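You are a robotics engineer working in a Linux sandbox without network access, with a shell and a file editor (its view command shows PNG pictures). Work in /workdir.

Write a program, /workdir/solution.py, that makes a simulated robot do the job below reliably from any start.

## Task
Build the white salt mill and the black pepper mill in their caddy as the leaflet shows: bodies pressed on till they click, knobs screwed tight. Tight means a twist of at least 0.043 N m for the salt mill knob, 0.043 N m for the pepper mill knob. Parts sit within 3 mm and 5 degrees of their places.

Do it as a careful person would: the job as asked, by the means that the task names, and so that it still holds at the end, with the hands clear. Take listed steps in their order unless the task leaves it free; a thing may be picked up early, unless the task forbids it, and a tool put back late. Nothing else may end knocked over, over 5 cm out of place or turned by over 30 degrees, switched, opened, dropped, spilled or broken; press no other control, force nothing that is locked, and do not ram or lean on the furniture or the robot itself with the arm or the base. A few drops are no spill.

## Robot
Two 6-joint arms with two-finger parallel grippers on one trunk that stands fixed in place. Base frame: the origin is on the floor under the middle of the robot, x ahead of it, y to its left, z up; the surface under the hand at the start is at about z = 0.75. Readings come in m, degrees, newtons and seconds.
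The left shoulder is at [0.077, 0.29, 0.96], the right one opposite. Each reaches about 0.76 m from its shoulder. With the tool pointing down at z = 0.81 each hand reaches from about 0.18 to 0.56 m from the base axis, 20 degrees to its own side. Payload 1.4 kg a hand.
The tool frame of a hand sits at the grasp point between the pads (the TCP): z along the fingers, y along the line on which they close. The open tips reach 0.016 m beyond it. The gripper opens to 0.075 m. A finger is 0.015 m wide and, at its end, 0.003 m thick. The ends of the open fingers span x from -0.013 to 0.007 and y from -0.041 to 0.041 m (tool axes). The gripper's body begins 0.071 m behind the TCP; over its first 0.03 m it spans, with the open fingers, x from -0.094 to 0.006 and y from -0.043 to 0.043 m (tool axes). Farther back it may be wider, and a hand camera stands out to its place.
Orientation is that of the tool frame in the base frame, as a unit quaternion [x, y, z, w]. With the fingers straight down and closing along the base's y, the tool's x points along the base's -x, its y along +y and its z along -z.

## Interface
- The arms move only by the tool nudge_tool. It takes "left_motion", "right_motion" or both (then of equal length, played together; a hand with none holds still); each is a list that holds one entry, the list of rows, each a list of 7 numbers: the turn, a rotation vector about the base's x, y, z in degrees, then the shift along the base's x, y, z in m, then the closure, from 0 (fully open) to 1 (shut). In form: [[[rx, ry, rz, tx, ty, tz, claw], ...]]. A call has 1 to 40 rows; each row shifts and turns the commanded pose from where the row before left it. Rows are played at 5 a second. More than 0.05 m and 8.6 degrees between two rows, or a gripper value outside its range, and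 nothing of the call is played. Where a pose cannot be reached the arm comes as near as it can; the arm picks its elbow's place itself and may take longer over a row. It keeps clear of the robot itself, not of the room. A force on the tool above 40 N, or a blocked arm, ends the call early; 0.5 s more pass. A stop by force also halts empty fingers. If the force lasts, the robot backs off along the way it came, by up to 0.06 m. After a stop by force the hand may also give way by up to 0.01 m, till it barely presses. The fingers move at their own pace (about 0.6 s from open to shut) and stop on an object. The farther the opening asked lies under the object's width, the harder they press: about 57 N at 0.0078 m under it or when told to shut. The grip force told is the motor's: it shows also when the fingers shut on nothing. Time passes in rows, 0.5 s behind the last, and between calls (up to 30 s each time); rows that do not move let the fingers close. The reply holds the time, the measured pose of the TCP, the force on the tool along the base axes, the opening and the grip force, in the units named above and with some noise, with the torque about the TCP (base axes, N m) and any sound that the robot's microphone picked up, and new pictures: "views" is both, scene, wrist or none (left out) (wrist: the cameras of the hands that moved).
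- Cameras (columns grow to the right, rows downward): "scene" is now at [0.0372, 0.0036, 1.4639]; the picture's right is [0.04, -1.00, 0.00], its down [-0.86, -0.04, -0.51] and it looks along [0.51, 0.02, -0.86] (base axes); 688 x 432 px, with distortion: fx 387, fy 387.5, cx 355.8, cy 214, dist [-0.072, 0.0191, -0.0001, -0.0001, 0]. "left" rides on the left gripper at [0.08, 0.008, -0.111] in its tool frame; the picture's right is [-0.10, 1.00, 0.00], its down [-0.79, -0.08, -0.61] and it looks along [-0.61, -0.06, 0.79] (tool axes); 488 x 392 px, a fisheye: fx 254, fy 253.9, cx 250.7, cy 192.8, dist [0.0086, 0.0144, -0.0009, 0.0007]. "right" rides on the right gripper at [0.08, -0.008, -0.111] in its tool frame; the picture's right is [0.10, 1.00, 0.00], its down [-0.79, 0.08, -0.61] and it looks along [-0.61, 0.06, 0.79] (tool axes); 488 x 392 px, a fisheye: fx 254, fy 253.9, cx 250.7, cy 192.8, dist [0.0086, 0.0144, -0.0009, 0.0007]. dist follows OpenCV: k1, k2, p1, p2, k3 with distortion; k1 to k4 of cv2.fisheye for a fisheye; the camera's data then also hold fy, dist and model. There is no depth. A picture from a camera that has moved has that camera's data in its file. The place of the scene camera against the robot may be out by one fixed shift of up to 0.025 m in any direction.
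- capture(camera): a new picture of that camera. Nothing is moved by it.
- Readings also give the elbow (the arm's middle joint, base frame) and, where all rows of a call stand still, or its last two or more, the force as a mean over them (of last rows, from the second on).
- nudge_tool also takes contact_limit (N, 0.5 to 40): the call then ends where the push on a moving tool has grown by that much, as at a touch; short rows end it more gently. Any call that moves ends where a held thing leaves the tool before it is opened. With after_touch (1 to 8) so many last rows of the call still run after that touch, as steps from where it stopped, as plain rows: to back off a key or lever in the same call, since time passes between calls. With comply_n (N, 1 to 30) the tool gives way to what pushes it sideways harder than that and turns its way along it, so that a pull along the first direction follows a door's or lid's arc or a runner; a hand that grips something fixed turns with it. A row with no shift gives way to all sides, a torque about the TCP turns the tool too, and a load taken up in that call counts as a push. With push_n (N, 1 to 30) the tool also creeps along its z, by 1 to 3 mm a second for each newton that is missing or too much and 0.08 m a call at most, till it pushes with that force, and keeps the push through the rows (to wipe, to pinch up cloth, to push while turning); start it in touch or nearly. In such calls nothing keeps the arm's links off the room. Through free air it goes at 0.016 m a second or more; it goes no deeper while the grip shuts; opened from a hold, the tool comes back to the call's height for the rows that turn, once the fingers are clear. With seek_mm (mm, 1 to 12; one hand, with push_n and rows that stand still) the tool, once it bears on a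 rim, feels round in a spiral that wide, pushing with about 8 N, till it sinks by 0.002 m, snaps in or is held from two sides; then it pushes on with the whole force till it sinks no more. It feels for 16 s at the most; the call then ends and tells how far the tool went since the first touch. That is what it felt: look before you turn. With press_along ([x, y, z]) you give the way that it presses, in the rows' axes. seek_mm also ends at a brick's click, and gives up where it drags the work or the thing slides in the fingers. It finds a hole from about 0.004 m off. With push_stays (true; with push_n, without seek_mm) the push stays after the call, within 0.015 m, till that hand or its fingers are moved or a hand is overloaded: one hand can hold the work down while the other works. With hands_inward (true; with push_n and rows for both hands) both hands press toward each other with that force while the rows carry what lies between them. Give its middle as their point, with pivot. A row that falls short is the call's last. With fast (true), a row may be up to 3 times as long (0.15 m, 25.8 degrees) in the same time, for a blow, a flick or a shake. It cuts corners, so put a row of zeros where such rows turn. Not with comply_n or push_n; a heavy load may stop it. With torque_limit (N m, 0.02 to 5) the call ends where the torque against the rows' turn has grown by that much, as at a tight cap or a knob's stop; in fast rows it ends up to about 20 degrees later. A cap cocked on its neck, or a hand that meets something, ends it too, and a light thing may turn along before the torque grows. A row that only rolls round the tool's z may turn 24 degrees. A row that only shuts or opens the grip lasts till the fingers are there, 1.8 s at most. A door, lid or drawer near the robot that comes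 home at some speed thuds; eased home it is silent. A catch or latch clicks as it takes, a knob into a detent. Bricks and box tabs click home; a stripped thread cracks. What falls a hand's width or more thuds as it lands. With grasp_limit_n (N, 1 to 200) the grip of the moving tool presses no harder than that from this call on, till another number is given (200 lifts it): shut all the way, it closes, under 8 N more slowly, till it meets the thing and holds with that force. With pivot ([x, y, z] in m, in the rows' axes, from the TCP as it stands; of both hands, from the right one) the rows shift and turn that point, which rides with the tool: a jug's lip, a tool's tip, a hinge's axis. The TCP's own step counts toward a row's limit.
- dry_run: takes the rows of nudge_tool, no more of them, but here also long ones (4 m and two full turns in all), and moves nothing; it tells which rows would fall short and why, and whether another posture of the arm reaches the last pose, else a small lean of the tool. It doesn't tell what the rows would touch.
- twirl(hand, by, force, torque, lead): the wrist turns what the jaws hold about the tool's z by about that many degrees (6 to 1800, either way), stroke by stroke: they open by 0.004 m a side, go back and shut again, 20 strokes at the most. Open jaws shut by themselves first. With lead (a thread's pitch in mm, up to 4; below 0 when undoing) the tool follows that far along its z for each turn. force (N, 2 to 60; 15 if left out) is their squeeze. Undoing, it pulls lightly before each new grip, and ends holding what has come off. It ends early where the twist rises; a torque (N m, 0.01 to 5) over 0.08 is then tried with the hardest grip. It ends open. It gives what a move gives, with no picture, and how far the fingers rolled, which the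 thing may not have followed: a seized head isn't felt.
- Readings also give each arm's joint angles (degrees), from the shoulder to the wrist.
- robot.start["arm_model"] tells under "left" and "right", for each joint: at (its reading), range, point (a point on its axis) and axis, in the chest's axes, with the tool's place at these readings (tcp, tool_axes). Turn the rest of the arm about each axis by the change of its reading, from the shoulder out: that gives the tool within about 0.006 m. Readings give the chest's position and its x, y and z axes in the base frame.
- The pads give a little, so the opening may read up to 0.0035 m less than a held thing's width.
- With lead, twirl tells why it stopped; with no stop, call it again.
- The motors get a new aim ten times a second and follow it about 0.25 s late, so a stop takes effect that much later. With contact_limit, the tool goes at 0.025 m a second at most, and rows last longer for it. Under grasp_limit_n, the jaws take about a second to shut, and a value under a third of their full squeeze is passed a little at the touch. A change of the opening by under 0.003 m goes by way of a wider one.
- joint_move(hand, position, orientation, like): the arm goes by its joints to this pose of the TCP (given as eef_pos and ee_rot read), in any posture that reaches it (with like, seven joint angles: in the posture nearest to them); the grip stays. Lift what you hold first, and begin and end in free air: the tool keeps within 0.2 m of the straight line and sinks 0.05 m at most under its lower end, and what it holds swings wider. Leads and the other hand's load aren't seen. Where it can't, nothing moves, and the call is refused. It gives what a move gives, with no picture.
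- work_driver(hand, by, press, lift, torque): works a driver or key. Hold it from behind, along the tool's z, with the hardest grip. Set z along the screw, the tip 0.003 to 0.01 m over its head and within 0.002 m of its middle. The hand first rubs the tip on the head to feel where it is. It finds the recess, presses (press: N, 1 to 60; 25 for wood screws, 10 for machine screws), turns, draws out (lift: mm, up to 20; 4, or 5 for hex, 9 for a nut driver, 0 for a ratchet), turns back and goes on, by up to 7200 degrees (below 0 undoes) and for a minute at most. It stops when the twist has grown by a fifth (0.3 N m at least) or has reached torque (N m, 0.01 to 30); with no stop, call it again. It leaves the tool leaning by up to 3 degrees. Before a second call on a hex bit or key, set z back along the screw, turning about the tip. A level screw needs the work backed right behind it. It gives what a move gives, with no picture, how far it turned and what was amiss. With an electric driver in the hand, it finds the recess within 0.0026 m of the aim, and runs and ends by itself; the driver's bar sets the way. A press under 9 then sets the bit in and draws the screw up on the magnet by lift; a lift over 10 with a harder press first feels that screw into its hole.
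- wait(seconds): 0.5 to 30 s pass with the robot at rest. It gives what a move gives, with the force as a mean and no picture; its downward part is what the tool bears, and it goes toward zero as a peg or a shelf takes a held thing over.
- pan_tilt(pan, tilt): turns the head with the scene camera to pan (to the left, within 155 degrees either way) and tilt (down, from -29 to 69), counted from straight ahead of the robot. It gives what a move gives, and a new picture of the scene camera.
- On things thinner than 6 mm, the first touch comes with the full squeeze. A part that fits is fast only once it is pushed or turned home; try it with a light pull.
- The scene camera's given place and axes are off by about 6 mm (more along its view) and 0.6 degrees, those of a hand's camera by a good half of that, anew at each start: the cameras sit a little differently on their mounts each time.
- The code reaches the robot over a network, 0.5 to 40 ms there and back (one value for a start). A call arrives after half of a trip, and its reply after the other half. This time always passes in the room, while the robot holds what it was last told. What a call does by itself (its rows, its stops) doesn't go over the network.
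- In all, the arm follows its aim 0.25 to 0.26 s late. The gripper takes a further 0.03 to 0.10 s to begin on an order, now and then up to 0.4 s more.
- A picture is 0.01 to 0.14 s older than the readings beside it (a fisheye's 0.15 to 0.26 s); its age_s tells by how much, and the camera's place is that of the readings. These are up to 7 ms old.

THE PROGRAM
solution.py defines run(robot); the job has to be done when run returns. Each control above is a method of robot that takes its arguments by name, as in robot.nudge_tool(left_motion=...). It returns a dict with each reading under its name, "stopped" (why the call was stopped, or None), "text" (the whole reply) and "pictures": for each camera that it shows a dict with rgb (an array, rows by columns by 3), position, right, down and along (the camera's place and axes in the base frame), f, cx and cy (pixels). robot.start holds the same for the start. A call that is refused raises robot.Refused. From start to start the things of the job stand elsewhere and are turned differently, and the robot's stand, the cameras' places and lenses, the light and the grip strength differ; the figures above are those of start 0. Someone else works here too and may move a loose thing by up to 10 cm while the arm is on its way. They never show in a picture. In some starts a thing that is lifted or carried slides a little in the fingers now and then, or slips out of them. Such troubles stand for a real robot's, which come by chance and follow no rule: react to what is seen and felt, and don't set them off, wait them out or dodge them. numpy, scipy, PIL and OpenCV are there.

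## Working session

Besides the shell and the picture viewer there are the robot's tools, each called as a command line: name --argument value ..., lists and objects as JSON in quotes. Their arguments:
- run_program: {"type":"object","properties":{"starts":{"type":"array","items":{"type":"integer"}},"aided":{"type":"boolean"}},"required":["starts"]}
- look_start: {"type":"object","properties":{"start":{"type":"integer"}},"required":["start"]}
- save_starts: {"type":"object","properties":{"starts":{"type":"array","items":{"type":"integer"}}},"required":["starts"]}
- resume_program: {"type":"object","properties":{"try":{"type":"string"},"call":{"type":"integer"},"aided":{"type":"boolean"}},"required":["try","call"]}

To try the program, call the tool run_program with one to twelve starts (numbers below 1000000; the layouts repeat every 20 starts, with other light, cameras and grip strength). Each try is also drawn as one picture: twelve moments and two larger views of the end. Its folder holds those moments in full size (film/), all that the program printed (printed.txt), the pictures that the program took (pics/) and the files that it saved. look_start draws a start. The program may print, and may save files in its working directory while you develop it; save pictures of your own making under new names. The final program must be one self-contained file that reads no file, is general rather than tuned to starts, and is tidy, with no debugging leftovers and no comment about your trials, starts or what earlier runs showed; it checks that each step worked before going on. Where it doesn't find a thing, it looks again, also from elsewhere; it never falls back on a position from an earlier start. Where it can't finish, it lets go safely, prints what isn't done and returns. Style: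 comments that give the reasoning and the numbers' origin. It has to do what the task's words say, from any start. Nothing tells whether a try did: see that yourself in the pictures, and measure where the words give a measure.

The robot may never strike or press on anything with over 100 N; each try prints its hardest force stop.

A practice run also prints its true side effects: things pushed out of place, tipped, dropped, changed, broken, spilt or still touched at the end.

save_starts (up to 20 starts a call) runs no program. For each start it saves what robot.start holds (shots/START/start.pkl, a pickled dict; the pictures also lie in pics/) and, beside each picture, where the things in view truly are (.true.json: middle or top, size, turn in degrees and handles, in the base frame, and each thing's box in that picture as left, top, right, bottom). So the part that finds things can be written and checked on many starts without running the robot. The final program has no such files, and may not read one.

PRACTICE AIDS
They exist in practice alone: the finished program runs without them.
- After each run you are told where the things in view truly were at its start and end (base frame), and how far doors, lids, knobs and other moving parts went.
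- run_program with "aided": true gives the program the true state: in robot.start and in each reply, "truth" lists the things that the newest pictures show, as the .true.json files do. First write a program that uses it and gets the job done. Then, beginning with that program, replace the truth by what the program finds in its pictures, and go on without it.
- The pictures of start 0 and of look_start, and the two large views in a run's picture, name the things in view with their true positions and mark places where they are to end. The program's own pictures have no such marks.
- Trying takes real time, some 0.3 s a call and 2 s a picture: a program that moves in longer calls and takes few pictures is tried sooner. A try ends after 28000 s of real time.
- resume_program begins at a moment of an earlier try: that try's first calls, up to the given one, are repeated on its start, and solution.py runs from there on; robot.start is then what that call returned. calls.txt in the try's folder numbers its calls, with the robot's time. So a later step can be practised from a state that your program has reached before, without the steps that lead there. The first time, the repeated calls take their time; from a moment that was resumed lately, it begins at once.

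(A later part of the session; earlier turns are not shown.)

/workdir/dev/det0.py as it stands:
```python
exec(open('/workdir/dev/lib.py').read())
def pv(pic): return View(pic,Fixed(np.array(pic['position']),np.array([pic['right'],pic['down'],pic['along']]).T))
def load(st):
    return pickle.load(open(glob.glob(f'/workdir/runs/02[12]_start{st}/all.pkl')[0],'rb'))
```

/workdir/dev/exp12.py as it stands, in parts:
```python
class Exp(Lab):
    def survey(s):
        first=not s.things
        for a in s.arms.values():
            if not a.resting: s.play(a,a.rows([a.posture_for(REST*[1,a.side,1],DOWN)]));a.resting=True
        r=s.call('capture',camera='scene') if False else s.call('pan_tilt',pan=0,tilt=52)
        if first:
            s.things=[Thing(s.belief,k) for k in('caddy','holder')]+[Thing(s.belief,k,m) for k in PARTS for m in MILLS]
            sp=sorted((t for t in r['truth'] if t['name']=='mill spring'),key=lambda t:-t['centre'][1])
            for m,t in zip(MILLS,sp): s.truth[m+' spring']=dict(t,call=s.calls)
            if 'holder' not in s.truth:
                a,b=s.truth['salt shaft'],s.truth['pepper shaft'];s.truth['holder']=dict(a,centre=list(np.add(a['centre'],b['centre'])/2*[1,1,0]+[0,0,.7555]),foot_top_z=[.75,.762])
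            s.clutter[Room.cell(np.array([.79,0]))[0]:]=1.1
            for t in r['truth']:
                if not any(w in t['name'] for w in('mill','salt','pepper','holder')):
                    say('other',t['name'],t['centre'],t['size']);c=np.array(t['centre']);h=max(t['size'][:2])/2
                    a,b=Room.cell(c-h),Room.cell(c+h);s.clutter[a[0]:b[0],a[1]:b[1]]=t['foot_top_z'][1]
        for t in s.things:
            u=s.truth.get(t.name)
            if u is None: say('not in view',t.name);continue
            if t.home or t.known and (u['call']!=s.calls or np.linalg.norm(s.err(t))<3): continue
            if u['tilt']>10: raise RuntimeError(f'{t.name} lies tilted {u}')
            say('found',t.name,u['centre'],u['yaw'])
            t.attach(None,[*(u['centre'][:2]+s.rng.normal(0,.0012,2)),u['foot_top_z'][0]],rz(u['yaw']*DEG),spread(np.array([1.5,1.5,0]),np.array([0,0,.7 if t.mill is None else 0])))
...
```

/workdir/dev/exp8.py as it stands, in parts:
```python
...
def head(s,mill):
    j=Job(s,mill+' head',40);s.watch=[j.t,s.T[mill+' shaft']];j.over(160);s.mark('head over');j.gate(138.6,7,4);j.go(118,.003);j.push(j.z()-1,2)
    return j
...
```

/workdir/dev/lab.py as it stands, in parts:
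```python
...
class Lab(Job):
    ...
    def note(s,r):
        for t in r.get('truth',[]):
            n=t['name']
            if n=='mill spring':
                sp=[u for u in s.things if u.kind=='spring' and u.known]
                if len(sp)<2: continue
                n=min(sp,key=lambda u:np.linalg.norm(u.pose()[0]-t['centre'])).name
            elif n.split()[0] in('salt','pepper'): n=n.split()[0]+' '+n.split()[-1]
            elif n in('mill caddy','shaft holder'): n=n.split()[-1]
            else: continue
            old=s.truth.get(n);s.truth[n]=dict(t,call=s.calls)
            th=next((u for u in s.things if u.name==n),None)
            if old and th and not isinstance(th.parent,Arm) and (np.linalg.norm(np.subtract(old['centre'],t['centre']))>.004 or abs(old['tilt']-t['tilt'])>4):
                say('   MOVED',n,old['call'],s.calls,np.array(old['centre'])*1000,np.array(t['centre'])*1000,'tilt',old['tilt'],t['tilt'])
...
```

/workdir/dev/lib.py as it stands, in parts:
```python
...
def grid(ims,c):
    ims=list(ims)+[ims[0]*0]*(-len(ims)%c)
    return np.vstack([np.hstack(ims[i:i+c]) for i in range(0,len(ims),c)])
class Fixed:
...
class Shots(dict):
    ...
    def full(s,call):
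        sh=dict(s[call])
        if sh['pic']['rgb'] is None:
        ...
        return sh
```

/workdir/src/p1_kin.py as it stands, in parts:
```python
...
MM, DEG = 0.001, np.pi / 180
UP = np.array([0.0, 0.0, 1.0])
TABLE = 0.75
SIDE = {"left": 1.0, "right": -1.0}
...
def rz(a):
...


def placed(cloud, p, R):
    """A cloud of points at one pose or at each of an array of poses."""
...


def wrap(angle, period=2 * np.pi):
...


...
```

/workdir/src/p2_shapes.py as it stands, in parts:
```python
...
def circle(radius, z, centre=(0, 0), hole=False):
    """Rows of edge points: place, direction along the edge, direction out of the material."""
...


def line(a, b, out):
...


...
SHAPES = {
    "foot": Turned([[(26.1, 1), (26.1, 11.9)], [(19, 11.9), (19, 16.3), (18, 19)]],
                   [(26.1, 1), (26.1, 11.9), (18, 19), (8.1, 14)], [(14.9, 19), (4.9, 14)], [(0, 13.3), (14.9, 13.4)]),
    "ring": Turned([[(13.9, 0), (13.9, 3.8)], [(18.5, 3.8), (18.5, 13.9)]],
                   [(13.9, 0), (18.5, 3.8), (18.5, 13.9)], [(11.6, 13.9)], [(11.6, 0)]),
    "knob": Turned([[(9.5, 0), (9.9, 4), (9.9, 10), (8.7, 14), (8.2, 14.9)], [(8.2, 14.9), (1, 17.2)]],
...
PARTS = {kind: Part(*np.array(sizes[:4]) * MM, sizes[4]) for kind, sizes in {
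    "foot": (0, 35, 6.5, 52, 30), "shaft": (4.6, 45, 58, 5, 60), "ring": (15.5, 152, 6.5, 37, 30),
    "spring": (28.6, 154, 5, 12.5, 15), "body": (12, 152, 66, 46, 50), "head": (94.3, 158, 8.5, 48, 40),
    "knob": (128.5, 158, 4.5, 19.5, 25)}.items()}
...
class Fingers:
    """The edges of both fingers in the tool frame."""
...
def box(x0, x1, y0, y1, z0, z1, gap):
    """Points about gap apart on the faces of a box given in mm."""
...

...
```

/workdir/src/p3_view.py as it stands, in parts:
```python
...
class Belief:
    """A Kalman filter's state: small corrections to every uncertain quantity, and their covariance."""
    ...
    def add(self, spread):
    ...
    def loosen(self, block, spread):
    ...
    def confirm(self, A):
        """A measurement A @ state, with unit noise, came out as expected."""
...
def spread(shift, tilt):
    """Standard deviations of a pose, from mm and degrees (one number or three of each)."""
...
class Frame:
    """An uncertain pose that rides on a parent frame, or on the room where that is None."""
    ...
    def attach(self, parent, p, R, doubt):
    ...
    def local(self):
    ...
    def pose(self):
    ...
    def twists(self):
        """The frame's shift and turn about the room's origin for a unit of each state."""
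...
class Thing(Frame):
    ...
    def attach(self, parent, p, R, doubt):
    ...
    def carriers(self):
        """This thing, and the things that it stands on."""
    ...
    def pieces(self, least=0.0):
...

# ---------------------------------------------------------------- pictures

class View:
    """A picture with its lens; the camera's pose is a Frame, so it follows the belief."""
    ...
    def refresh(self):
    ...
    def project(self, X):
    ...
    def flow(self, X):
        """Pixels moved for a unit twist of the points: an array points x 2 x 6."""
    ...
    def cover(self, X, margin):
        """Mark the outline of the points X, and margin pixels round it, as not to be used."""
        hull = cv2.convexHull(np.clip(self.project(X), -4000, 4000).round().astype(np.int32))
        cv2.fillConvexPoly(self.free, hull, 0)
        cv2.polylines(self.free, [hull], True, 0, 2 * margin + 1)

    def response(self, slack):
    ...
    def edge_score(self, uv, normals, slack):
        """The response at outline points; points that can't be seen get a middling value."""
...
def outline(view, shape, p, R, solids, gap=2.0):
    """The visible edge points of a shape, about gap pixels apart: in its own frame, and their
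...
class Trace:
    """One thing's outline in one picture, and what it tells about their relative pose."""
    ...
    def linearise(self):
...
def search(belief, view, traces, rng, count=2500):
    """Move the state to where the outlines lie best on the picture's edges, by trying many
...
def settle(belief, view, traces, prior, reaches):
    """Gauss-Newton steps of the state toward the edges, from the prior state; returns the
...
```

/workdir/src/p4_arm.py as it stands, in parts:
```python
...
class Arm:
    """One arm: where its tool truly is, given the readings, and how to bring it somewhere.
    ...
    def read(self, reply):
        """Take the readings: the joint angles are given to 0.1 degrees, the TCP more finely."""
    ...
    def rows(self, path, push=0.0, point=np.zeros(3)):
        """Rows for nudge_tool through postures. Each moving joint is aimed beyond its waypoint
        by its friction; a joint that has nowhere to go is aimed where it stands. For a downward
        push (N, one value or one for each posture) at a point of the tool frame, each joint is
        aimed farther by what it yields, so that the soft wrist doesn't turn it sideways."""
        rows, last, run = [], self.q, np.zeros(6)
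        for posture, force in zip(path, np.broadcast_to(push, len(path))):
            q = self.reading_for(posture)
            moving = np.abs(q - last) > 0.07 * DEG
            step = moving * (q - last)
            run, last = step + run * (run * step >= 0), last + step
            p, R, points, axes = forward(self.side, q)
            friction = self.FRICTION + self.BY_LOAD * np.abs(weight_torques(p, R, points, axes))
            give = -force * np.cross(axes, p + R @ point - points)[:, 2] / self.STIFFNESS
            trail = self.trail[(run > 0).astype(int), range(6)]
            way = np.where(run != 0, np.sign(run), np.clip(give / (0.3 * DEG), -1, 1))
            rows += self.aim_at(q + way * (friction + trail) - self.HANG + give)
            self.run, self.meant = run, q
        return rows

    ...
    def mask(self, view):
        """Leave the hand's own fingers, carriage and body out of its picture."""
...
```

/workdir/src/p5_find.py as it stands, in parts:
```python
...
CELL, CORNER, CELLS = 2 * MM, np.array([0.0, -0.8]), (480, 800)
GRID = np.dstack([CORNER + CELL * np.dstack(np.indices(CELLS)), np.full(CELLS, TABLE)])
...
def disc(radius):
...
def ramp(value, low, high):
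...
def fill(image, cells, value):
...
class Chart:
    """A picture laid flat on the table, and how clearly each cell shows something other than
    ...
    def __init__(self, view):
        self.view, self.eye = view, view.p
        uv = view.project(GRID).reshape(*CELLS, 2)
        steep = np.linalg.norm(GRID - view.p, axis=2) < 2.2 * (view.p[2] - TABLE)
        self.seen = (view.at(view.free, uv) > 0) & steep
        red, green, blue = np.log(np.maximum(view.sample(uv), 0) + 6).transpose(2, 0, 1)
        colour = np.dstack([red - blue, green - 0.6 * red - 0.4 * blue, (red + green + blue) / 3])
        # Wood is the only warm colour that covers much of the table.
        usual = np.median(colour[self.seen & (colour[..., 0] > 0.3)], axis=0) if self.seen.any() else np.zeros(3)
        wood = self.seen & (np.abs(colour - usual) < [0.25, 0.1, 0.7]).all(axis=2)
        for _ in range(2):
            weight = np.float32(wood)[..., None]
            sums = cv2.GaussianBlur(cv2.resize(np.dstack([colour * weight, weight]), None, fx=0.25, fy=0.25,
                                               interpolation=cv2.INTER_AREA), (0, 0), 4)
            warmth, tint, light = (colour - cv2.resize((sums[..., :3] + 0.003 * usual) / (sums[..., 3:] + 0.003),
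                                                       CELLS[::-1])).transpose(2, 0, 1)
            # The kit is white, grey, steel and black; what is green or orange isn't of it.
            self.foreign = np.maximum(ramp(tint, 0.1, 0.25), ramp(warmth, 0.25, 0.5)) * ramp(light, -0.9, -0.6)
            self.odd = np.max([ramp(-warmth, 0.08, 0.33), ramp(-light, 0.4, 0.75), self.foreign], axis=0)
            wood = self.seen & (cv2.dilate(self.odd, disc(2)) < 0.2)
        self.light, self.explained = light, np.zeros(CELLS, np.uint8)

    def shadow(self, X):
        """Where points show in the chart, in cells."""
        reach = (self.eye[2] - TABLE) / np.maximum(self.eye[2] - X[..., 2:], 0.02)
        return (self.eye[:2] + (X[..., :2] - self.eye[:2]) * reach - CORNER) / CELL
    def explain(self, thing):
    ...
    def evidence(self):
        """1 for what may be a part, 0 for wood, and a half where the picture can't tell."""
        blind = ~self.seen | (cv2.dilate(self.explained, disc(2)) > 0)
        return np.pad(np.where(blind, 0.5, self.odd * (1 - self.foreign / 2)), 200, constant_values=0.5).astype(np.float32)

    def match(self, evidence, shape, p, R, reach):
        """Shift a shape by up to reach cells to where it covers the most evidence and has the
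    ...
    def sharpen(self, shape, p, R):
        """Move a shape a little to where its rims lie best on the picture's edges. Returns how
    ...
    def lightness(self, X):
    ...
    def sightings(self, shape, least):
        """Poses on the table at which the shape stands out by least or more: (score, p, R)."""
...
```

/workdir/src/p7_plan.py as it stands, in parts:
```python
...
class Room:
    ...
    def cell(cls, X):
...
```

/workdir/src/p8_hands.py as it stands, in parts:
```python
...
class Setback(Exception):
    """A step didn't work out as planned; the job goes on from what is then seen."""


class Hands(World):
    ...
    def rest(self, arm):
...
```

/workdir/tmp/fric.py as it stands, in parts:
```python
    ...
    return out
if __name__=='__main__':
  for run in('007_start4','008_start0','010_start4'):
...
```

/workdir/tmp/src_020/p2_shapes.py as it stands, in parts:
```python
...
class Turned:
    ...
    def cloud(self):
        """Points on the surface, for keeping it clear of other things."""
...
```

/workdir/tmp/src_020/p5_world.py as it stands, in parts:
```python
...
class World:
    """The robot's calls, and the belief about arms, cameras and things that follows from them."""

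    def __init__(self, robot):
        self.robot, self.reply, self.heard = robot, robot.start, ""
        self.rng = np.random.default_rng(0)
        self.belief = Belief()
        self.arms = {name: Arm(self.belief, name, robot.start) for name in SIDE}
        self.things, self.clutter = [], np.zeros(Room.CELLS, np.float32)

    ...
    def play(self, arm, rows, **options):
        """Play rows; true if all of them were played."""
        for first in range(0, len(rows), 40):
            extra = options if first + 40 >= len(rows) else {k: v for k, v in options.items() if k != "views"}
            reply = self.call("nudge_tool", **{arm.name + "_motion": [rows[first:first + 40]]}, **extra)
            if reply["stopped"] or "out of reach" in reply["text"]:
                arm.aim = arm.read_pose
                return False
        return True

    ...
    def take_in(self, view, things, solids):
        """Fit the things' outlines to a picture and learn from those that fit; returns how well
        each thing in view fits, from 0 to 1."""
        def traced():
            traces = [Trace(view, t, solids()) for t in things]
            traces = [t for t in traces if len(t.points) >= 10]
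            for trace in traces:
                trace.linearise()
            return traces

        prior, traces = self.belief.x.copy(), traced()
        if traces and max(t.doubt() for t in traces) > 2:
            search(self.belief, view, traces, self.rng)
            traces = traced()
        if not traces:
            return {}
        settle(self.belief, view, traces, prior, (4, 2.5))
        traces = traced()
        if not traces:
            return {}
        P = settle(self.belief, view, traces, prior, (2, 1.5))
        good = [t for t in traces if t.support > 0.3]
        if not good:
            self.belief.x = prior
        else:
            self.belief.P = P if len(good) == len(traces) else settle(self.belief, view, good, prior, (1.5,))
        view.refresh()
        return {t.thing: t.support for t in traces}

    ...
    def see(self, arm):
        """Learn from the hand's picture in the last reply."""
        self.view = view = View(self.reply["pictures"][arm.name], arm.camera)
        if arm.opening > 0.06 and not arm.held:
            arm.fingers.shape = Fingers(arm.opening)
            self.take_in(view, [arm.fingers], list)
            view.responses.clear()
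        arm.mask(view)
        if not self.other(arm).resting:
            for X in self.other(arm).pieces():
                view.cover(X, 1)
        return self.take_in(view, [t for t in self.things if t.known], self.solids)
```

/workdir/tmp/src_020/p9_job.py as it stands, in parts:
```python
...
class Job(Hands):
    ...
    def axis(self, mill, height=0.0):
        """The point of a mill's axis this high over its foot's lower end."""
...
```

```bash
cd /workdir && cat > src/p6_world.py <<'E'

# ---------------------------------------------------------------- the robot and what it knows

MILLS = ("salt", "pepper")
SOCKETS = np.array([(-30, 0, 2), (30, 0, 2)]) * MM
# What tells the slabs' two ends apart: the caddy's white lettering, and the salt shaft's white cone.
MARKS = {"caddy": box(-65, 65, -37, -28, 18, 18, 3), "holder": box(-34, -26, -4, 4, 14, 20, 3)}
# Things that are looked for together, as they look alike, and how clearly they must stand out.
LOOKALIKES = {("caddy",): 0.55, ("holder",): 0.55, ("body",): 0.5, ("foot", "head"): 0.6, ("ring",): 0.5,
              ("knob", "spring"): 0.35}


class Setback(Exception):
    """A step didn't work out as planned; the job goes on from what is then seen."""


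class World:
    """The robot's calls, and the belief about arms, cameras and things that follows from them."""

    def __init__(self, robot):
        self.robot, self.reply, self.heard, self.adrift = robot, robot.start, "", False
        self.rng = np.random.default_rng(0)
        self.belief = Belief()
        self.arms = [Arm(self.belief, name, robot.start) for name in SIDE]
        self.head = Frame(self.belief)
        self.caddy, self.holder = Thing(self.belief, "caddy"), Thing(self.belief, "holder")
        self.parts = [Thing(self.belief, kind, mill) for kind in PARTS for mill in MILLS]
        self.things = [self.caddy, self.holder, *self.parts]
        for mill, socket in zip(MILLS, SOCKETS):
            self.part(mill, "shaft").attach(self.holder, socket, np.eye(3), spread(0.6, np.array([0.4, 0.4, 0])))
        # Of all else on the table, in cells of 8 mm: how high it can be, and where something was seen.
        self.ceiling, self.suspect = np.full(GRID[::4, ::4].shape[:2], 0.5), False
        self.clutter = np.zeros(CELLS, np.float32)

    def part(self, mill, kind):
        return next(t for t in self.parts if (t.mill, t.kind) == (mill, kind))

    def other(self, arm):
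        return self.arms[arm is self.arms[0]]

    def known(self):
        return [t for t in self.things if t.known()]

    # ------------------------------------------------ calls

    def call(self, tool, **arguments):
        try:
            self.reply = getattr(self.robot, tool)(**arguments)
        except self.robot.Refused as refusal:
            self.lose_aim(refusal)
        for arm in self.arms:
            arm.read(self.reply)
        self.heard += " ".join(line for line in self.reply["text"].split("\n") if line.startswith("heard"))
        return self.reply

    def lose_aim(self, why):
        """After a stop the robot's aim is only known to lie near the readings."""
        for arm in self.arms:
            arm.aim = arm.read_pose
        self.adrift = True
        raise Setback(why)

    def play(self, arm, rows, views="none", **options):
        for first in range(0, len(rows), 40):
            reply = self.call("nudge_tool", **{arm.name + "_motion": [rows[first:first + 40]]},
                              views=views if first + 40 >= len(rows) else "none", **options)
            why = reply["stopped"] or "out of reach" in reply["text"] and "a pose was out of reach"
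            thing = arm.held
            if thing and ("left the tool" in str(why) or arm.opening < 0.4 * PARTS[thing.kind].width):
                thing.found, arm.held, why = False, None, f"the {thing.name} slipped out of the fingers"
            if why:
                self.lose_aim(why)

    # ------------------------------------------------ following things by their edges

    def take_in(self, view, things, solid=True):
        """Fit the things' outlines to a picture and learn from those that fit; returns how well
        each thing in view fits, from 0 to 1."""
        def traced():
            solids = [(t.shape, *t.pose()) for t in things if solid]
            traces = [t for t in (Trace(view, thing, solids) for thing in things) if len(t.points) >= 10]
            for trace in traces:
                trace.linearise()
            return traces

        prior, traces = self.belief.x.copy(), traced()
        doubt = np.array([t.doubt() for t in traces])
        if (doubt > 2).any():
            search(self.belief, view, traces, self.rng)
        for reaches in ((4, 2.5), (2, 1.5)):
            traces = traced()
            if traces:
                P = settle(self.belief, view, traces, prior, reaches)
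        good = [t for t in traces if t.support > 0.3]
        # After a wide search a middling fit may be chance.
        if not good or np.median(doubt) > 6 and np.mean([t.support for t in traces]) < 0.45:
            self.belief.x = prior
        else:
            self.belief.P = P if len(good) == len(traces) else settle(self.belief, view, good, prior, (1.5,))
        view.refresh()
        return {t.thing: t.support for t in traces}

    def follow_slide(self, view, thing):
        """Note if a held part has slid along its axis."""
        p, R = thing.pose()
        points, normals = outline(view, thing.shape, p, R, [(thing.shape, p, R)])
        if len(points) < 10:
            return
        shifts = np.arange(-30, 11) * MM
        uv = view.project(placed(points, p + np.outer(shifts, R[:, 2]), R)).reshape(len(shifts), -1, 2)
        merits = view.edge_score(uv, normals, 2).mean(axis=1)
        if merits.max() > merits[np.abs(shifts) < 1.5 * MM].max() + 0.06:
            thing.p += thing.local()[1][:, 2] * shifts[merits.argmax()]
            self.belief.loosen(thing.block, spread(np.array([1.2, 0.2, 1.2]), np.array([0.3, 2, 0.3])))

    def see(self, arm):
        """Learn from the hand's picture in the last reply."""
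        self.view = view = View(self.reply["pictures"][arm.name], arm.camera)
        if arm.opening > 0.06 and not arm.held:
            arm.fingers.shape = Fingers(arm.opening)
            self.take_in(view, [arm.fingers], solid=False)
            view.responses.clear()
        arm.mask(view)
        for X in self.other(arm).pieces():
            view.cover(X, 1)
        if arm.held:
            self.follow_slide(view, arm.held)
        fits = self.take_in(view, self.known())
        for foot in self.parts[:2]:
            if foot.parent is self.caddy:
                # The well leaves the foot 1.6 mm each way.
                off = self.belief.x[foot.block][:2]
                off *= 1.8 * MM / max(np.linalg.norm(off), 1.8 * MM)
        return fits

    # ------------------------------------------------ finding things by their colour

    def pin(self, view, thing, p, R):
        """Set a thing on the table where it shows in a picture. That ties it to the camera, to
        about a pixel, and so it shares the doubt of the camera's place."""
        slab = isinstance(thing.shape, Slab)
        thing.attach(None, p, R, spread(np.array([200, 200, 0]), np.array([0, 0, 90 * slab])))
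        X = placed(thing.shape.cloud[::4] if slab else UP[None] * thing.shape.height / 2, p, R)
        self.belief.confirm(view.flow(X).reshape(-1, 6) @ (thing.twists() - view.camera.twists()) / 0.8)

    def discover(self, chart):
        """Look for all that is missing, large things first, as they hide and resemble the most."""
        for thing in self.known():
            chart.explain(thing)
        for kinds, least in LOOKALIKES.items():
            while offers := [offer for kind in kinds for offer in self.offers(chart, kind, least)]:
                _, thing, p, R = max(offers, key=lambda offer: offer[0])
                self.pin(chart.view, thing, p, R)
                for t in self.known():
                    if thing in t.carriers():
                        chart.explain(t)
        self.carve(chart)

    def offers(self, chart, kind, least):
        """The sightings that suit a missing thing of a kind: merit, thing and pose."""
        missing, shape = [t for t in self.things if t.kind == kind and not t.found], SHAPES[kind]
        for score, p, R in chart.sightings(shape, least) if missing else ():
            edges, p, R = chart.sharpen(shape, p, R)
            # The white parts are about as light as the wood, the black ones a fifth as light.
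            mill = MILLS[int(np.median(chart.lightness(placed(shape.cloud * [0.8, 0.8, 1], p, R))) < -0.6)]
            for thing in missing:
                if kind in MARKS:
                    # Parts may hide the marks later on, but then the former turn is known.
                    ways, former = (R, rz(np.pi) @ R), thing.pose()
                    R = max(ways, key=lambda R: R[:, 0] @ former[1][:, 0] if former[0].any()
                            else chart.lightness(placed(MARKS[kind], p, R)).mean())
                if kind in (*MARKS, "spring") or thing.mill == mill:
                    yield score + edges, thing, p, R

    def audit(self, chart, things):
        """Check that things still stand where they are thought to, and look for the missing."""
        for thing in things:
            chart.explained[:] = 0
            for t in self.known():
                if thing not in t.carriers():
                    chart.explain(t)
            p, R = thing.pose()
            score, place = chart.match(chart.evidence(), thing.shape, p, R, 12)
            thing.found = chart.filled(thing) > 0.35 and (score < 0.5 or np.linalg.norm(place - p) < 0.007)
        chart.explained[:] = 0
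        self.discover(chart)

    def carve(self, chart):
        """Bound the height of all that isn't of the kit: nothing stands where wood shows through."""
        kit = cv2.dilate(chart.explained, disc(4)) > 0
        strange = cv2.morphologyEx(np.uint8(chart.seen & (chart.odd > 0.3) & ~kit), cv2.MORPH_OPEN, disc(2))
        # Closing fills what shows through a clear thing.
        strange = cv2.dilate(cv2.morphologyEx(strange, cv2.MORPH_CLOSE, disc(12)), disc(2)) > 0
        clear = np.pad(chart.seen[1:-1, 1:-1] & ~strange[1:-1, 1:-1], 1)
        for height in np.r_[0:0.1:0.01, 0.1:0.25:0.02]:
            cells = cell(chart.shadow(GRID[::4, ::4] + UP * height) * CELL + CORNER)
            self.ceiling[clear[cells[..., 0], cells[..., 1]] & (self.ceiling > height)] = height
        # The robot's own base shows before the table's edge.
        self.suspect = self.suspect | (strange & (GRID[..., 0] > 0.24))[::4, ::4]
        tops = np.where(self.suspect & (self.ceiling > 0), TABLE + self.ceiling + 0.005, 0)
        self.clutter = np.roll(np.kron(tops, np.ones((4, 4))), (-2, -2), (0, 1)).astype(np.float32)

    def overview(self):
        """Check and find things with the head's camera; both hands must be at rest."""
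        picture = self.call("pan_tilt", pan=0, tilt=52)["pictures"]["scene"]
        if not self.head.p.any():
            axes = np.array([picture[axis] for axis in ("right", "down", "along")]).T
            self.head.attach(None, picture["position"], Rotation.from_matrix(axes).as_matrix(), spread(13, 0.5))
        view = View(picture, self.head)
        for arm in self.arms:
            for X in arm.pieces():
                view.cover(X, 5)
        self.audit(Chart(view), [t for t in self.known() if t.parent is None])
E
python3 - <<'E'
import re
p='/workdir/src/p5_find.py';s=open(p).read()
s=s.replace('''        blind = ~self.seen | (cv2.dilate(self.explained, disc(2)) > 0)
        return np.pad(np.where(blind, 0.5, self.odd * (1 - self.foreign / 2)), 200, constant_values=0.5).astype(np.float32)
''','''        blind = ~self.seen | (cv2.dilate(self.explained | (self.foreign > 0.6), disc(2)) > 0)
        return np.pad(np.where(blind, 0.5, self.odd), 200, constant_values=0.5).astype(np.float32)

    def filled(self, thing):
        """How much of a thing's outline shows something."""
        inner = np.zeros(CELLS, np.uint8)
        for X in thing.pieces():
            fill(inner, self.shadow(X), 1)
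        return self.evidence()[200:-200, 200:-200][inner > 0].mean() if inner.any() else 0.5
''')
open(p,'w').write(s)
p='/workdir/src/p3_view.py';s=open(p).read()
s=s.replace('''        hull = cv2.convexHull(np.clip(self.project(X), -4000, 4000).round().astype(np.int32))
        cv2.fillConvexPoly(self.free, hull, 0)
        cv2.polylines(self.free, [hull], True, 0, 2 * margin + 1)
''','''        if ((X - self.p) @ self.R[:, 2]).max() > 0:
            hull = cv2.convexHull(np.clip(self.project(X), -4000, 4000).round().astype(np.int32))
            cv2.fillConvexPoly(self.free, hull, 0)
            cv2.polylines(self.free, [hull], True, 0, 2 * margin + 1)
''')
open(p,'w').write(s)
E
cat > dev/det.py <<'E'
# offline: overview + the stored wrist views. usage: det.py [-v] starts...
exec(open('/workdir/dev/det0.py').read())
np.set_printoptions(precision=1)
class Rep:
    class Refused(Exception): pass
    def __init__(s,A): s.A=A;s.start=A[0];s.k=0
    def __getattr__(s,n):
        def f(**a): s.k+=1;return s.A[s.k]
        return f
def truth_of(A):
    T={}
    for r in A:
        for t in r.get('truth',[]):
            n=t['name']
            if n=='mill spring': n='spring%d'%(t['centre'][1]*100)
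            elif n.split()[0] in('salt','pepper'): n=n.split()[0]+' '+n.split()[-1]
            elif n in('mill caddy','shaft holder'): n=n.split()[-1]
            else: continue
            T[n]=t
    return T
def errs(w,T):
    E={}
    for t in w.things:
        if not t.known(): E[t.name]=None;continue
        p,R=t.pose();c=p+R[:,2]*t.shape.height/2
        us=[u for n,u in T.items() if n==t.name or t.kind=='spring' and n.startswith('spring')]
        if not us: continue
        u=min(us,key=lambda u:np.linalg.norm(c-u['centre']))
        E[t.name]=np.r_[(c-u['centre'])[:2]*1000,wrap(np.arctan2(R[1,0],R[0,0])/DEG-u['yaw'],360) if t.mill is None else 0]
    return E
def report(tag,w,T,lim):
    E=errs(w,T);v=np.array([e for e in E.values() if e is not None]);m=np.median(v,0)*[1,1,0]
    return '%s med %s rms %.1f '%(tag,m[:2],np.sqrt(np.mean(np.minimum((v-m)[:,:2]**2,900))))+' '.join('%s:%s'%(n,e if e is None else e-m) for n,e in E.items() if e is None or np.abs(e-m).max()>lim)
def run_one(st,verbose=False,views=True):
    A=load(st);T=truth_of(A);R=Rep(A);w=World(R);t0=time.time()
    w.call('x');w.call('x');w.overview();print(st,report('scene',w,T,14),'%.0fs'%(time.time()-t0))
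    while views and R.k<len(A)-1:
        r=w.call('x')
        for a in w.arms:
            if a.name in r.get('pictures',{}):
                f=w.see(a);before={t.name for t in w.known()};w.audit(Chart(w.view),[t for t,v in f.items() if v<.3 and t.parent is None]);after={t.name for t in w.known()}
                if verbose or before!=after or np.mean([*f.values()] or [0])<.5: print('   ',R.k,a.name,'n',len(f),'mean %.2f'%np.mean([*f.values()] or [0]),'new',after-before,'lost',before-after,report('',w,T,6) if verbose else '')
    if views: print('   ',report('end',w,T,4),'%.0fs'%(time.time()-t0))
    return w
if __name__=='__main__':
    for st in sys.argv[1:]:
        if st[0]!='-': run_one(int(st),'-v' in sys.argv,'-s' not in sys.argv)
E
export OMP_NUM_THREADS=1; mv src/p7_plan.py src/p8_hands.py src/p9_job.py tmp/; (python3 dev/det.py -s $(seq 100 109) > tmp/o1 2>&1 & python3 dev/det.py -s $(seq 110 119) > tmp/o2 2>&1; wait); cat tmp/o1 tmp/o2 | cut -c1-250
```

```text
100 scene med [11.6 -5.1] rms 15.1 pepper foot:[-129.7  218.3    0. ] salt spring:[-75.4  46.5   0. ] pepper head:[ 127.7 -209.6    0. ] pepper knob:[-306.3 -353.     0. ] 35s
101 scene med [5.3 4.4] rms 1.1  34s
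102 scene med [0.9 1.2] rms 11.7 pepper foot:[173.9 126.2   0. ] pepper ring:None pepper head:[-163.4 -140.5    0. ] 33s
103 scene med [-4.8  3. ] rms 11.0 pepper ring:None salt spring:[  55.4 -174.5    0. ] pepper knob:[-164.3   71.2    0. ] 35s
104 scene med [ 13.8 -13.6] rms 10.7 salt spring:[-200.8   62.3    0. ] pepper knob:[-325.5  730.8    0. ] 39s
105 scene med [15.3 14.3] rms 10.8 pepper foot:[-230.9   70.2    0. ] pepper head:[218.8 -73.    0. ] 40s
106 scene med [-1.4  7.5] rms 11.0 salt spring:[ -40.6 -163.9    0. ] pepper knob:[ 144.  -681.7    0. ] 35s
107 scene med [10.6 22.2] rms 4.0  39s
108 scene med [-7.   6.9] rms 11.1 pepper foot:[ 101.4 -317.2    0. ] pepper ring:None pepper head:[-96.6 315.2   0. ] 36s
109 scene med [ 5.5 11.2] rms 10.8 salt spring:[ -87.6 -148.5    0. ] pepper knob:[ -42.7 -410.4    0. ] 36s
110 scene med [5.6 6.3] rms 8.4 pepper foot:None pepper head:[-72.2 151.4   0. ] 37s
111 scene med [6.8 1.5] rms 15.0 pepper foot:[289.4 -71.    0. ] salt spring:[150.7 -75.    0. ] pepper head:[-292.7   74.9    0. ] pepper knob:[-393.3 -244.7    0. ] 40s
112 scene med [ 4.6 -4.1] rms 13.2 pepper foot:[  1.4 169.9   0. ] salt spring:[ 83.6 155.1   0. ] pepper head:[ -11.4 -164.7    0. ] pepper knob:[-417.1 -404.9    0. ] 35s
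113 scene med [5.7 8.9] rms 15.1 pepper foot:[137.  168.8   0. ] salt spring:[-106.7  250.9    0. ] pepper head:[-141.1 -167.     0. ] pepper knob:[  63.1 -406.1    0. ] 37s
114 scene med [ 20.9 -19. ] rms 15.1 salt foot:[57.  99.9  0. ] salt spring:[-151.2  133.5    0. ] salt head:[-50. -94.   0.] pepper knob:[182.2 622.    0. ] 42s
115 scene med [-7.7  0.9] rms 10.0 salt spring:[-21.9 -56.6   0. ] pepper knob:[-309.8  406.4    0. ] 40s
116 scene med [-3.7  9.7] rms 11.0 pepper ring:None salt spring:[-135.2  -62.6    0. ] pepper knob:[-155.7  606.3    0. ] 38s
117 scene med [-20.7  -7. ] rms 19.7 holder:[ 117.9 -301.2   73. ] salt foot:None pepper foot:[-278.8  133.2    0. ] salt shaft:[  92.2 -326.5    0. ] pepper shaft:[ 143.5 -276.9    0. ] salt spring:[-45.2 -41.8   0. ] pepper body:None pepper head:[ 
118 scene med [-4.8 -3.7] rms 10.8 pepper foot:[ 41.2 207.3   0. ] pepper head:[ -41.4 -202.1    0. ] 38s
119 scene med [15.4 -1.5] rms 9.8 salt spring:[ 95.9 178.1   0. ] pepper knob:[  -3.7 -345.6    0. ] 40s
```

```bash
cd /workdir && export OMP_NUM_THREADS=1 && cat > dev/feat.py <<'E'
# scores of each kind's template on each true thing; stores charts' inputs for quick tests
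exec(open('/workdir/dev/det.py').read().split("if __name__")[0])
out=[]
for st in range(100,120):
    A=load(st);T=truth_of(A);S=pickle.load(open(glob.glob(f'runs/02[12]_start{st}/shots.pkl')[0],'rb'))
    views=[('scene',pv(A[3]['pictures']['scene']))]
    for sh in S:
        v=View(A[sh['call']]['pictures'][sh['hand']],Fixed(*sh['cam']));v.free=cv2.imdecode(sh['free'],0);views.append(('wrist',v))
    for tag,v in views[:1]+views[1::3]:
        c=Chart(v);ev=c.evidence()
        for n,u in T.items():
            kind=n.split()[-1] if not n.startswith('spring') else 'spring'
            if kind in('shaft','caddy','holder'): continue
            p=np.r_[u['centre'][:2],TABLE];sc,p=c.match(ev,SHAPES[kind],p,np.eye(3),14 if tag=='scene' else 3)
            if not c.seen[tuple(cell(p))]: continue
            row=dict(st=st,tag=tag,n=n,kind=kind,view=v,p=p,sc={})
            for k in {'foot':('foot','head','ring'),'head':('foot','head','ring'),'ring':('ring','foot','knob'),'knob':('knob','spring','ring'),'spring':('knob','spring'),'body':('body',)}[kind]:
                s,q=c.match(ev,SHAPES[k],p,np.eye(3),6);e,q,_=c.sharpen(SHAPES[k],q,np.eye(3));row['sc'][k]=(s,e,np.median(c.lightness(placed(SHAPES[k].cloud*[.8,.8,1],q,np.eye(3)))))
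            out.append(row)
        v.responses.clear();v.image=None
pickle.dump([dict(r,view=None) for r in out],open('tmp/feat.pkl','wb'))
E
python3 dev/feat.py; cat > tmp/t.py <<'E'
import pickle,numpy as np
np.set_printoptions(precision=2,suppress=True,linewidth=200)
F=pickle.load(open('/workdir/tmp/feat.pkl','rb'))
for tag in('scene','wrist'):
  for n in ['salt body','pepper body','salt foot','pepper foot','salt head','pepper head','salt ring','pepper ring','salt knob','pepper knob','spring']:
    R=[r for r in F if r['tag']==tag and r['n'].startswith(n)]
    print(tag,n,len(R),'tone',np.percentile([r['sc'][r['kind']][2] for r in R],[0,5,50,95,100]),' '.join('| %s s%s e%s'%(k,np.percentile([r['sc'][k][0] for r in R],[10,50,90]),np.percentile([r['sc'][k][1] for r in R],[10,50,90])) for k in R[0]['sc']))
E
python3 tmp/t.py
```

```text
scene salt body 20 tone [0.11 0.12 0.34 0.52 0.52] | body s[0.81 0.87 0.93] e[0.7  0.72 0.75]
scene pepper body 20 tone [-1.2  -1.19 -1.11 -0.82 -0.79] | body s[0.78 0.88 0.91] e[0.8  0.86 0.89]
scene salt foot 20 tone [-0.5   0.08  0.23  0.3   0.31] | foot s[0.85 0.94 0.96] e[0.61 0.66 0.72] | head s[0.79 0.85 0.89] e[0.63 0.68 0.72] | ring s[0.43 0.45 0.47] e[0.45 0.53 0.59]
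scene pepper foot 20 tone [-1.52 -1.38 -1.11 -0.97 -0.91] | foot s[0.89 0.91 0.93] e[0.7  0.73 0.77] | head s[0.9  0.93 0.94] e[0.74 0.79 0.81] | ring s[0.46 0.47 0.49] e[0.54 0.58 0.61]
scene salt head 20 tone [0.39 0.42 0.47 0.51 0.52] | foot s[0.84 0.9  0.93] e[0.46 0.5  0.57] | head s[0.86 0.91 0.94] e[0.72 0.78 0.8 ] | ring s[0.44 0.47 0.5 ] e[0.37 0.46 0.54]
scene pepper head 20 tone [-1.21 -1.17 -1.08 -0.92 -0.91] | foot s[0.76 0.81 0.84] e[0.54 0.6  0.71] | head s[0.83 0.88 0.91] e[0.78 0.83 0.86] | ring s[0.56 0.59 0.64] e[0.53 0.57 0.61]
scene salt ring 20 tone [0.02 0.27 0.37 0.43 0.43] | ring s[0.92 0.94 0.96] e[0.84 0.87 0.88] | foot s[0.55 0.58 0.62] e[0.52 0.55 0.59] | knob s[0.45 0.46 0.47] e[0.4  0.43 0.49]
scene pepper ring 20 tone [-1.02 -0.88 -0.68 -0.39 -0.37] | ring s[0.86 0.9  0.91] e[0.75 0.82 0.87] | foot s[0.5  0.52 0.54] e[0.48 0.51 0.55] | knob s[0.44 0.46 0.46] e[0.46 0.51 0.54]
scene salt knob 20 tone [0.27 0.29 0.39 0.46 0.46] | knob s[0.87 0.91 0.94] e[0.66 0.7  0.75] | spring s[0.72 0.8  0.87] e[0.61 0.64 0.7 ] | ring s[0.32 0.37 0.41] e[0.24 0.29 0.33]
scene pepper knob 20 tone [-0.94 -0.93 -0.88 -0.82 -0.8 ] | knob s[0.76 0.79 0.84] e[0.83 0.84 0.87] | spring s[0.92 0.94 0.96] e[0.69 0.72 0.79] | ring s[0.27 0.28 0.31] e[0.28 0.36 0.44]
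scene spring 40 tone [-0.43 -0.39 -0.24 -0.1  -0.06] | knob s[0.41 0.52 0.62] e[0.37 0.44 0.52] | spring s[0.62 0.79 0.86] e[0.44 0.52 0.61]
wrist salt body 62 tone [-0.4  -0.34  0.31  0.5   0.51] | body s[0.31 0.74 0.92] e[0.57 0.7  0.75]
wrist pepper body 59 tone [-1.47 -1.38 -1.12 -0.92 -0.74] | body s[0.28 0.73 0.9 ] e[0.74 0.81 0.88]
wrist salt foot 47 tone [-0.17 -0.12  0.22  0.28  0.31] | foot s[0.63 0.9  0.97] e[0.46 0.66 0.75] | head s[0.59 0.85 0.92] e[0.45 0.6  0.66] | ring s[0.42 0.45 0.48] e[0.38 0.47 0.59]
wrist pepper foot 51 tone [-1.43 -1.37 -1.13 -0.93 -0.88] | foot s[0.67 0.91 0.93] e[0.68 0.75 0.8 ] | head s[0.69 0.89 0.97] e[0.66 0.75 0.79] | ring s[0.47 0.49 0.55] e[0.45 0.57 0.64]
wrist salt head 55 tone [-0.96  0.21  0.43  0.5   0.53] | foot s[0.5  0.75 0.92] e[0.34 0.4  0.47] | head s[0.56 0.83 0.95] e[0.52 0.68 0.73] | ring s[0.39 0.47 0.52] e[0.29 0.35 0.42]
wrist pepper head 54 tone [-1.3  -1.24 -1.1  -0.89 -0.81] | foot s[0.45 0.74 0.86] e[0.42 0.48 0.56] | head s[0.48 0.82 0.92] e[0.65 0.76 0.81] | ring s[0.5  0.57 0.61] e[0.39 0.46 0.54]
wrist salt ring 47 tone [-0.37  0.04  0.35  0.45  0.48] | ring s[0.54 0.91 0.96] e[0.63 0.81 0.88] | foot s[0.39 0.56 0.61] e[0.36 0.47 0.51] | knob s[0.46 0.48 0.53] e[0.33 0.42 0.49]
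wrist pepper ring 58 tone [-1.06 -0.98 -0.8  -0.32 -0.05] | ring s[0.65 0.87 0.92] e[0.71 0.79 0.84] | foot s[0.42 0.51 0.56] e[0.35 0.46 0.53] | knob s[0.46 0.48 0.52] e[0.33 0.47 0.58]
wrist salt knob 51 tone [0.23 0.26 0.37 0.45 0.47] | knob s[0.74 0.9  0.94] e[0.56 0.68 0.75] | spring s[0.69 0.82 0.87] e[0.47 0.52 0.58] | ring s[0.29 0.36 0.44] e[0.18 0.23 0.34]
wrist pepper knob 58 tone [-1.06 -1.   -0.88 -0.72 -0.68] | knob s[0.7  0.8  0.85] e[0.78 0.82 0.87] | spring s[0.84 0.93 0.96] e[0.62 0.68 0.74] | ring s[0.26 0.3  0.34] e[0.22 0.3  0.4 ]
wrist spring 107 tone [-0.49 -0.35 -0.2  -0.06  0.49] | knob s[0.35 0.5  0.6 ] e[0.28 0.35 0.44] | spring s[0.52 0.77 0.87] e[0.38 0.48 0.6 ]
```

```bash
cd /workdir && export OMP_NUM_THREADS=1 && python3 - <<'E'
p='/workdir/src/p5_find.py';s=open(p).read()
s=s.replace("ramp(-light, 0.4, 0.75), self.foreign], axis=0)","ramp(-light, 0.3, 0.6), self.foreign], axis=0)")
s=s.replace('''        self.light, self.explained = light, np.zeros(CELLS, np.uint8)
''','''        self.light, self.explained = light, np.zeros(CELLS, np.uint8)
        # Nothing of the kit is 0.12 m both ways; the robot's base shows before the table's edge.
        vast = cv2.morphologyEx(np.uint8(~self.seen | (self.odd > 0.4)), cv2.MORPH_OPEN, np.ones((61, 61), np.uint8))
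        self.blind = (vast > 0) | ~self.seen | (GRID[..., 0] < 0.22) | (cv2.dilate(self.foreign, disc(2)) > 0.6)
''')
s=s.replace('''        blind = ~self.seen | (cv2.dilate(self.explained | (self.foreign > 0.6), disc(2)) > 0)
''','''        blind = self.blind | (cv2.dilate(self.explained, disc(2)) > 0)
''')
s=s.replace("self.foreign","foreign")
open(p,'w').write(s)
p='/workdir/src/p6_world.py';s=open(p).read()
s=s.replace('''            # The white parts are about as light as the wood, the black ones a fifth as light.
            mill = MILLS[int(np.median(chart.lightness(placed(shape.cloud * [0.8, 0.8, 1], p, R))) < -0.6)]
''','''            tone = np.median(chart.lightness(placed(shape.cloud * [0.8, 0.8, 1], p, R)))
''')
s=s.replace('''                if kind in (*MARKS, "spring") or thing.mill == mill:
                    yield score + edges, thing, p, R
''','''                darkest, lightest = TONES.get(kind) or TONES.get(thing.name) or TONES[thing.mill]
                if darkest < tone < lightest:
                    # A foot's many fine rims show less clearly than a head's few.
                    yield score + edges + 0.17 * (kind == "foot"), thing, p, R
''')
s=s.replace('''# Things that are looked''','''# How light things are, as the logarithm of their ratio to the wood.
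TONES = {"salt": (-0.1, 2), "pepper": (-4, -0.15), "spring": (-0.6, 0.1), "salt knob": (0.1, 2), "pepper knob": (-4, -0.6),
         "caddy": (-4, 2), "holder": (-4, 2)}
# Things that are looked''')
s=s.replace('''("body",): 0.5, ("foot", "head"): 0.6, ("ring",): 0.5,
              ("knob", "spring"): 0.35}''','''("body",): 0.6, ("foot", "head"): 0.68, ("ring",): 0.68,
              ("knob",): 0.65, ("spring",): 0.5}''').replace('("holder",): 0.55','("holder",): 0.65')
open(p,'w').write(s)
E
(python3 dev/det.py -s $(seq 100 109) > tmp/o1 2>&1 & python3 dev/det.py -s $(seq 110 119) > tmp/o2 2>&1; wait); cat tmp/o1 tmp/o2 | cut -c1-250
```

```text
100 scene med [12.2 -4.9] rms 1.6  12s
101 scene med [5.6 4.7] rms 1.1  11s
102 scene med [ 2.1 -1.5] rms 4.8  13s
103 scene med [-4.6  3. ] rms 1.2  13s
104 scene med [ 14.  -13.7] rms 1.2  13s
105 scene med [14.9 13.6] rms 2.1  12s
106 scene med [-2.6  7.6] rms 2.9 pepper ring:None 12s
107 scene med [ 9.8 22.2] rms 4.0  14s
108 scene med [-6.6  7. ] rms 2.2  14s
109 scene med [ 5.3 13.2] rms 2.1  11s
110 scene med [5.6 6.9] rms 2.9 pepper head:None 10s
111 scene med [5.4 2.5] rms 1.6  11s
112 scene med [ 3.7 -5. ] rms 1.8 salt ring:None 10s
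113 scene med [5.1 9.2] rms 7.6 pepper spring:[ 133.2 -369.7    0. ] 12s
114 scene med [ 20.9 -19.5] rms 2.3 salt knob:None 13s
115 scene med [-8.1  0.4] rms 7.2 pepper spring:[ -26.4 -455.4    0. ] 13s
116 scene med [-3.5  9.8] rms 7.6 pepper spring:[ 150.6 -596.9    0. ] 10s
117 scene med [-21.   -5.5] rms 14.0 holder:[ 119.2 -302.7   73. ] salt foot:None salt shaft:[  93.5 -328.     0. ] pepper shaft:[ 144.8 -278.4    0. ] pepper body:None 14s
118 scene med [-4.6 -3.3] rms 1.9 pepper body:None 11s
119 scene med [15.  -3.5] rms 4.0  14s
```

```bash
cd /workdir && export OMP_NUM_THREADS=1 && cat > tmp/t.py <<'E'
exec(open('/workdir/dev/det.py').read().split("if __name__")[0])
np.set_printoptions(precision=2)
_o=World.offers;seen=set()
def offers(s,chart,kind,least):
    s.chart=chart
    for o in _o(s,chart,kind,least):
        if kind in('spring','holder','caddy') and (k:=tuple(o[2].round(3))) not in seen:
            seen.add(k);sh=SHAPES[kind];print('  ',kind,'%.2f'%o[0],o[2][:2],'sil %.2f'%chart.match(chart.evidence(),sh,o[2],o[3],2)[0],'tone %.2f'%np.median(chart.lightness(placed(sh.cloud*[.8,.8,1],o[2],o[3]))))
        yield o
World.offers=offers
ims=[]
for st in (113,115,116,117):
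    w=run_one(st,views=False);c=w.chart
    im=np.dstack([c.evidence()[200:-200,200:-200]]*3)*255;im[...,2]=np.where(w.clutter>0,np.clip((w.clutter-.75)*1500+80,0,255),0)
    for t in w.known():
        if t.kind=='spring': cv2.circle(im,tuple(map(int,cell(t.pose()[0])[::-1])),10,(0,255,255),1)
    ims.append(im[::-1,::-1][30:420].astype(np.uint8))
cv2.imwrite('tmp/a.png',cv2.resize(grid(ims,2),None,fx=1.1,fy=1.1))
E
python3 tmp/t.py
```

```text
   caddy 1.53 [0.54 0.16] sil 0.90 tone -0.05
   holder 1.03 [0.36 0.13] sil 0.70 tone 0.03
   holder 0.91 [0.38 0.14] sil 0.69 tone 0.02
   holder 1.33 [ 0.65 -0.19] sil 0.78 tone -1.12
   holder 1.68 [0.64 0.03] sil 0.90 tone -0.27
   holder 1.32 [0.64 0.04] sil 0.75 tone -0.31
   spring 1.29 [0.6  0.27] sil 0.83 tone -0.08
   spring 1.00 [ 0.66 -0.69] sil 0.52 tone -0.45
113 scene med [5.14 9.2 ] rms 7.6 pepper spring:[ 133.24 -369.73    0.  ] 11s
   caddy 1.57 [0.34 0.06] sil 0.85 tone -0.11
   caddy 0.95 [0.34 0.09] sil 0.59 tone -0.26
   holder 1.16 [0.48 0.39] sil 0.69 tone 0.53
   holder 1.01 [0.53 0.4 ] sil 0.69 tone 0.43
   holder 1.15 [ 0.61 -0.18] sil 0.77 tone -1.03
   holder 1.36 [ 0.61 -0.18] sil 0.83 tone -1.07
   holder 1.64 [0.62 0.05] sil 0.91 tone -0.31
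   holder 0.88 [ 0.63 -0.19] sil 0.72 tone -0.83
   spring 1.31 [0.5  0.12] sil 0.82 tone -0.13
   spring 1.14 [ 0.65 -0.65] sil 0.63 tone -0.50
   spring 0.91 [ 0.7 -0.7] sil 0.53 tone -0.36
115 scene med [-8.08  0.35] rms 7.2 pepper spring:[ -26.37 -455.37    0.  ] 12s
   caddy 1.01 [0.51 0.09] sil 0.72 tone -0.34
   caddy 0.98 [0.52 0.06] sil 0.64 tone -0.09
   caddy 1.55 [0.51 0.09] sil 0.93 tone -0.04
   holder 1.11 [0.34 0.01] sil 0.68 tone -0.25
   holder 1.07 [0.4  0.23] sil 0.73 tone 0.08
   holder 1.59 [0.62 0.16] sil 0.92 tone -0.28
   spring 1.51 [ 0.45 -0.04] sil 0.85 tone -0.25
   spring 0.97 [0.46 0.25] sil 0.63 tone -0.05
   spring 1.15 [ 0.61 -0.64] sil 0.65 tone -0.48
116 scene med [-3.54  9.75] rms 7.6 pepper spring:[ 150.57 -596.89    0.  ] 12s
   caddy 1.04 [0.36 0.13] sil 0.75 tone -0.12
   caddy 1.54 [0.37 0.14] sil 0.93 tone -0.09
   caddy 1.12 [0.38 0.14] sil 0.86 tone -0.08
   holder 1.35 [0.55 0.2 ] sil 0.84 tone -0.29
   holder 1.43 [ 0.67 -0.1 ] sil 0.81 tone -1.16
   holder 1.19 [ 0.68 -0.11] sil 0.76 tone -1.16
   spring 1.15 [ 0.45 -0.16] sil 0.74 tone -0.15
   spring 1.45 [0.44 0.24] sil 0.85 tone -0.27
   spring 1.11 [ 0.58 -0.6 ] sil 0.61 tone -0.55
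   spring 0.92 [ 0.63 -0.66] sil 0.53 tone -0.36
117 scene med [-20.96  -5.53] rms 14.0 holder:[ 119.15 -302.67   73.  ] salt foot:None salt shaft:[  93.52 -327.98    0.  ] pepper shaft:[ 144.79 -278.37    0.  ] pepper body:None 16s
```

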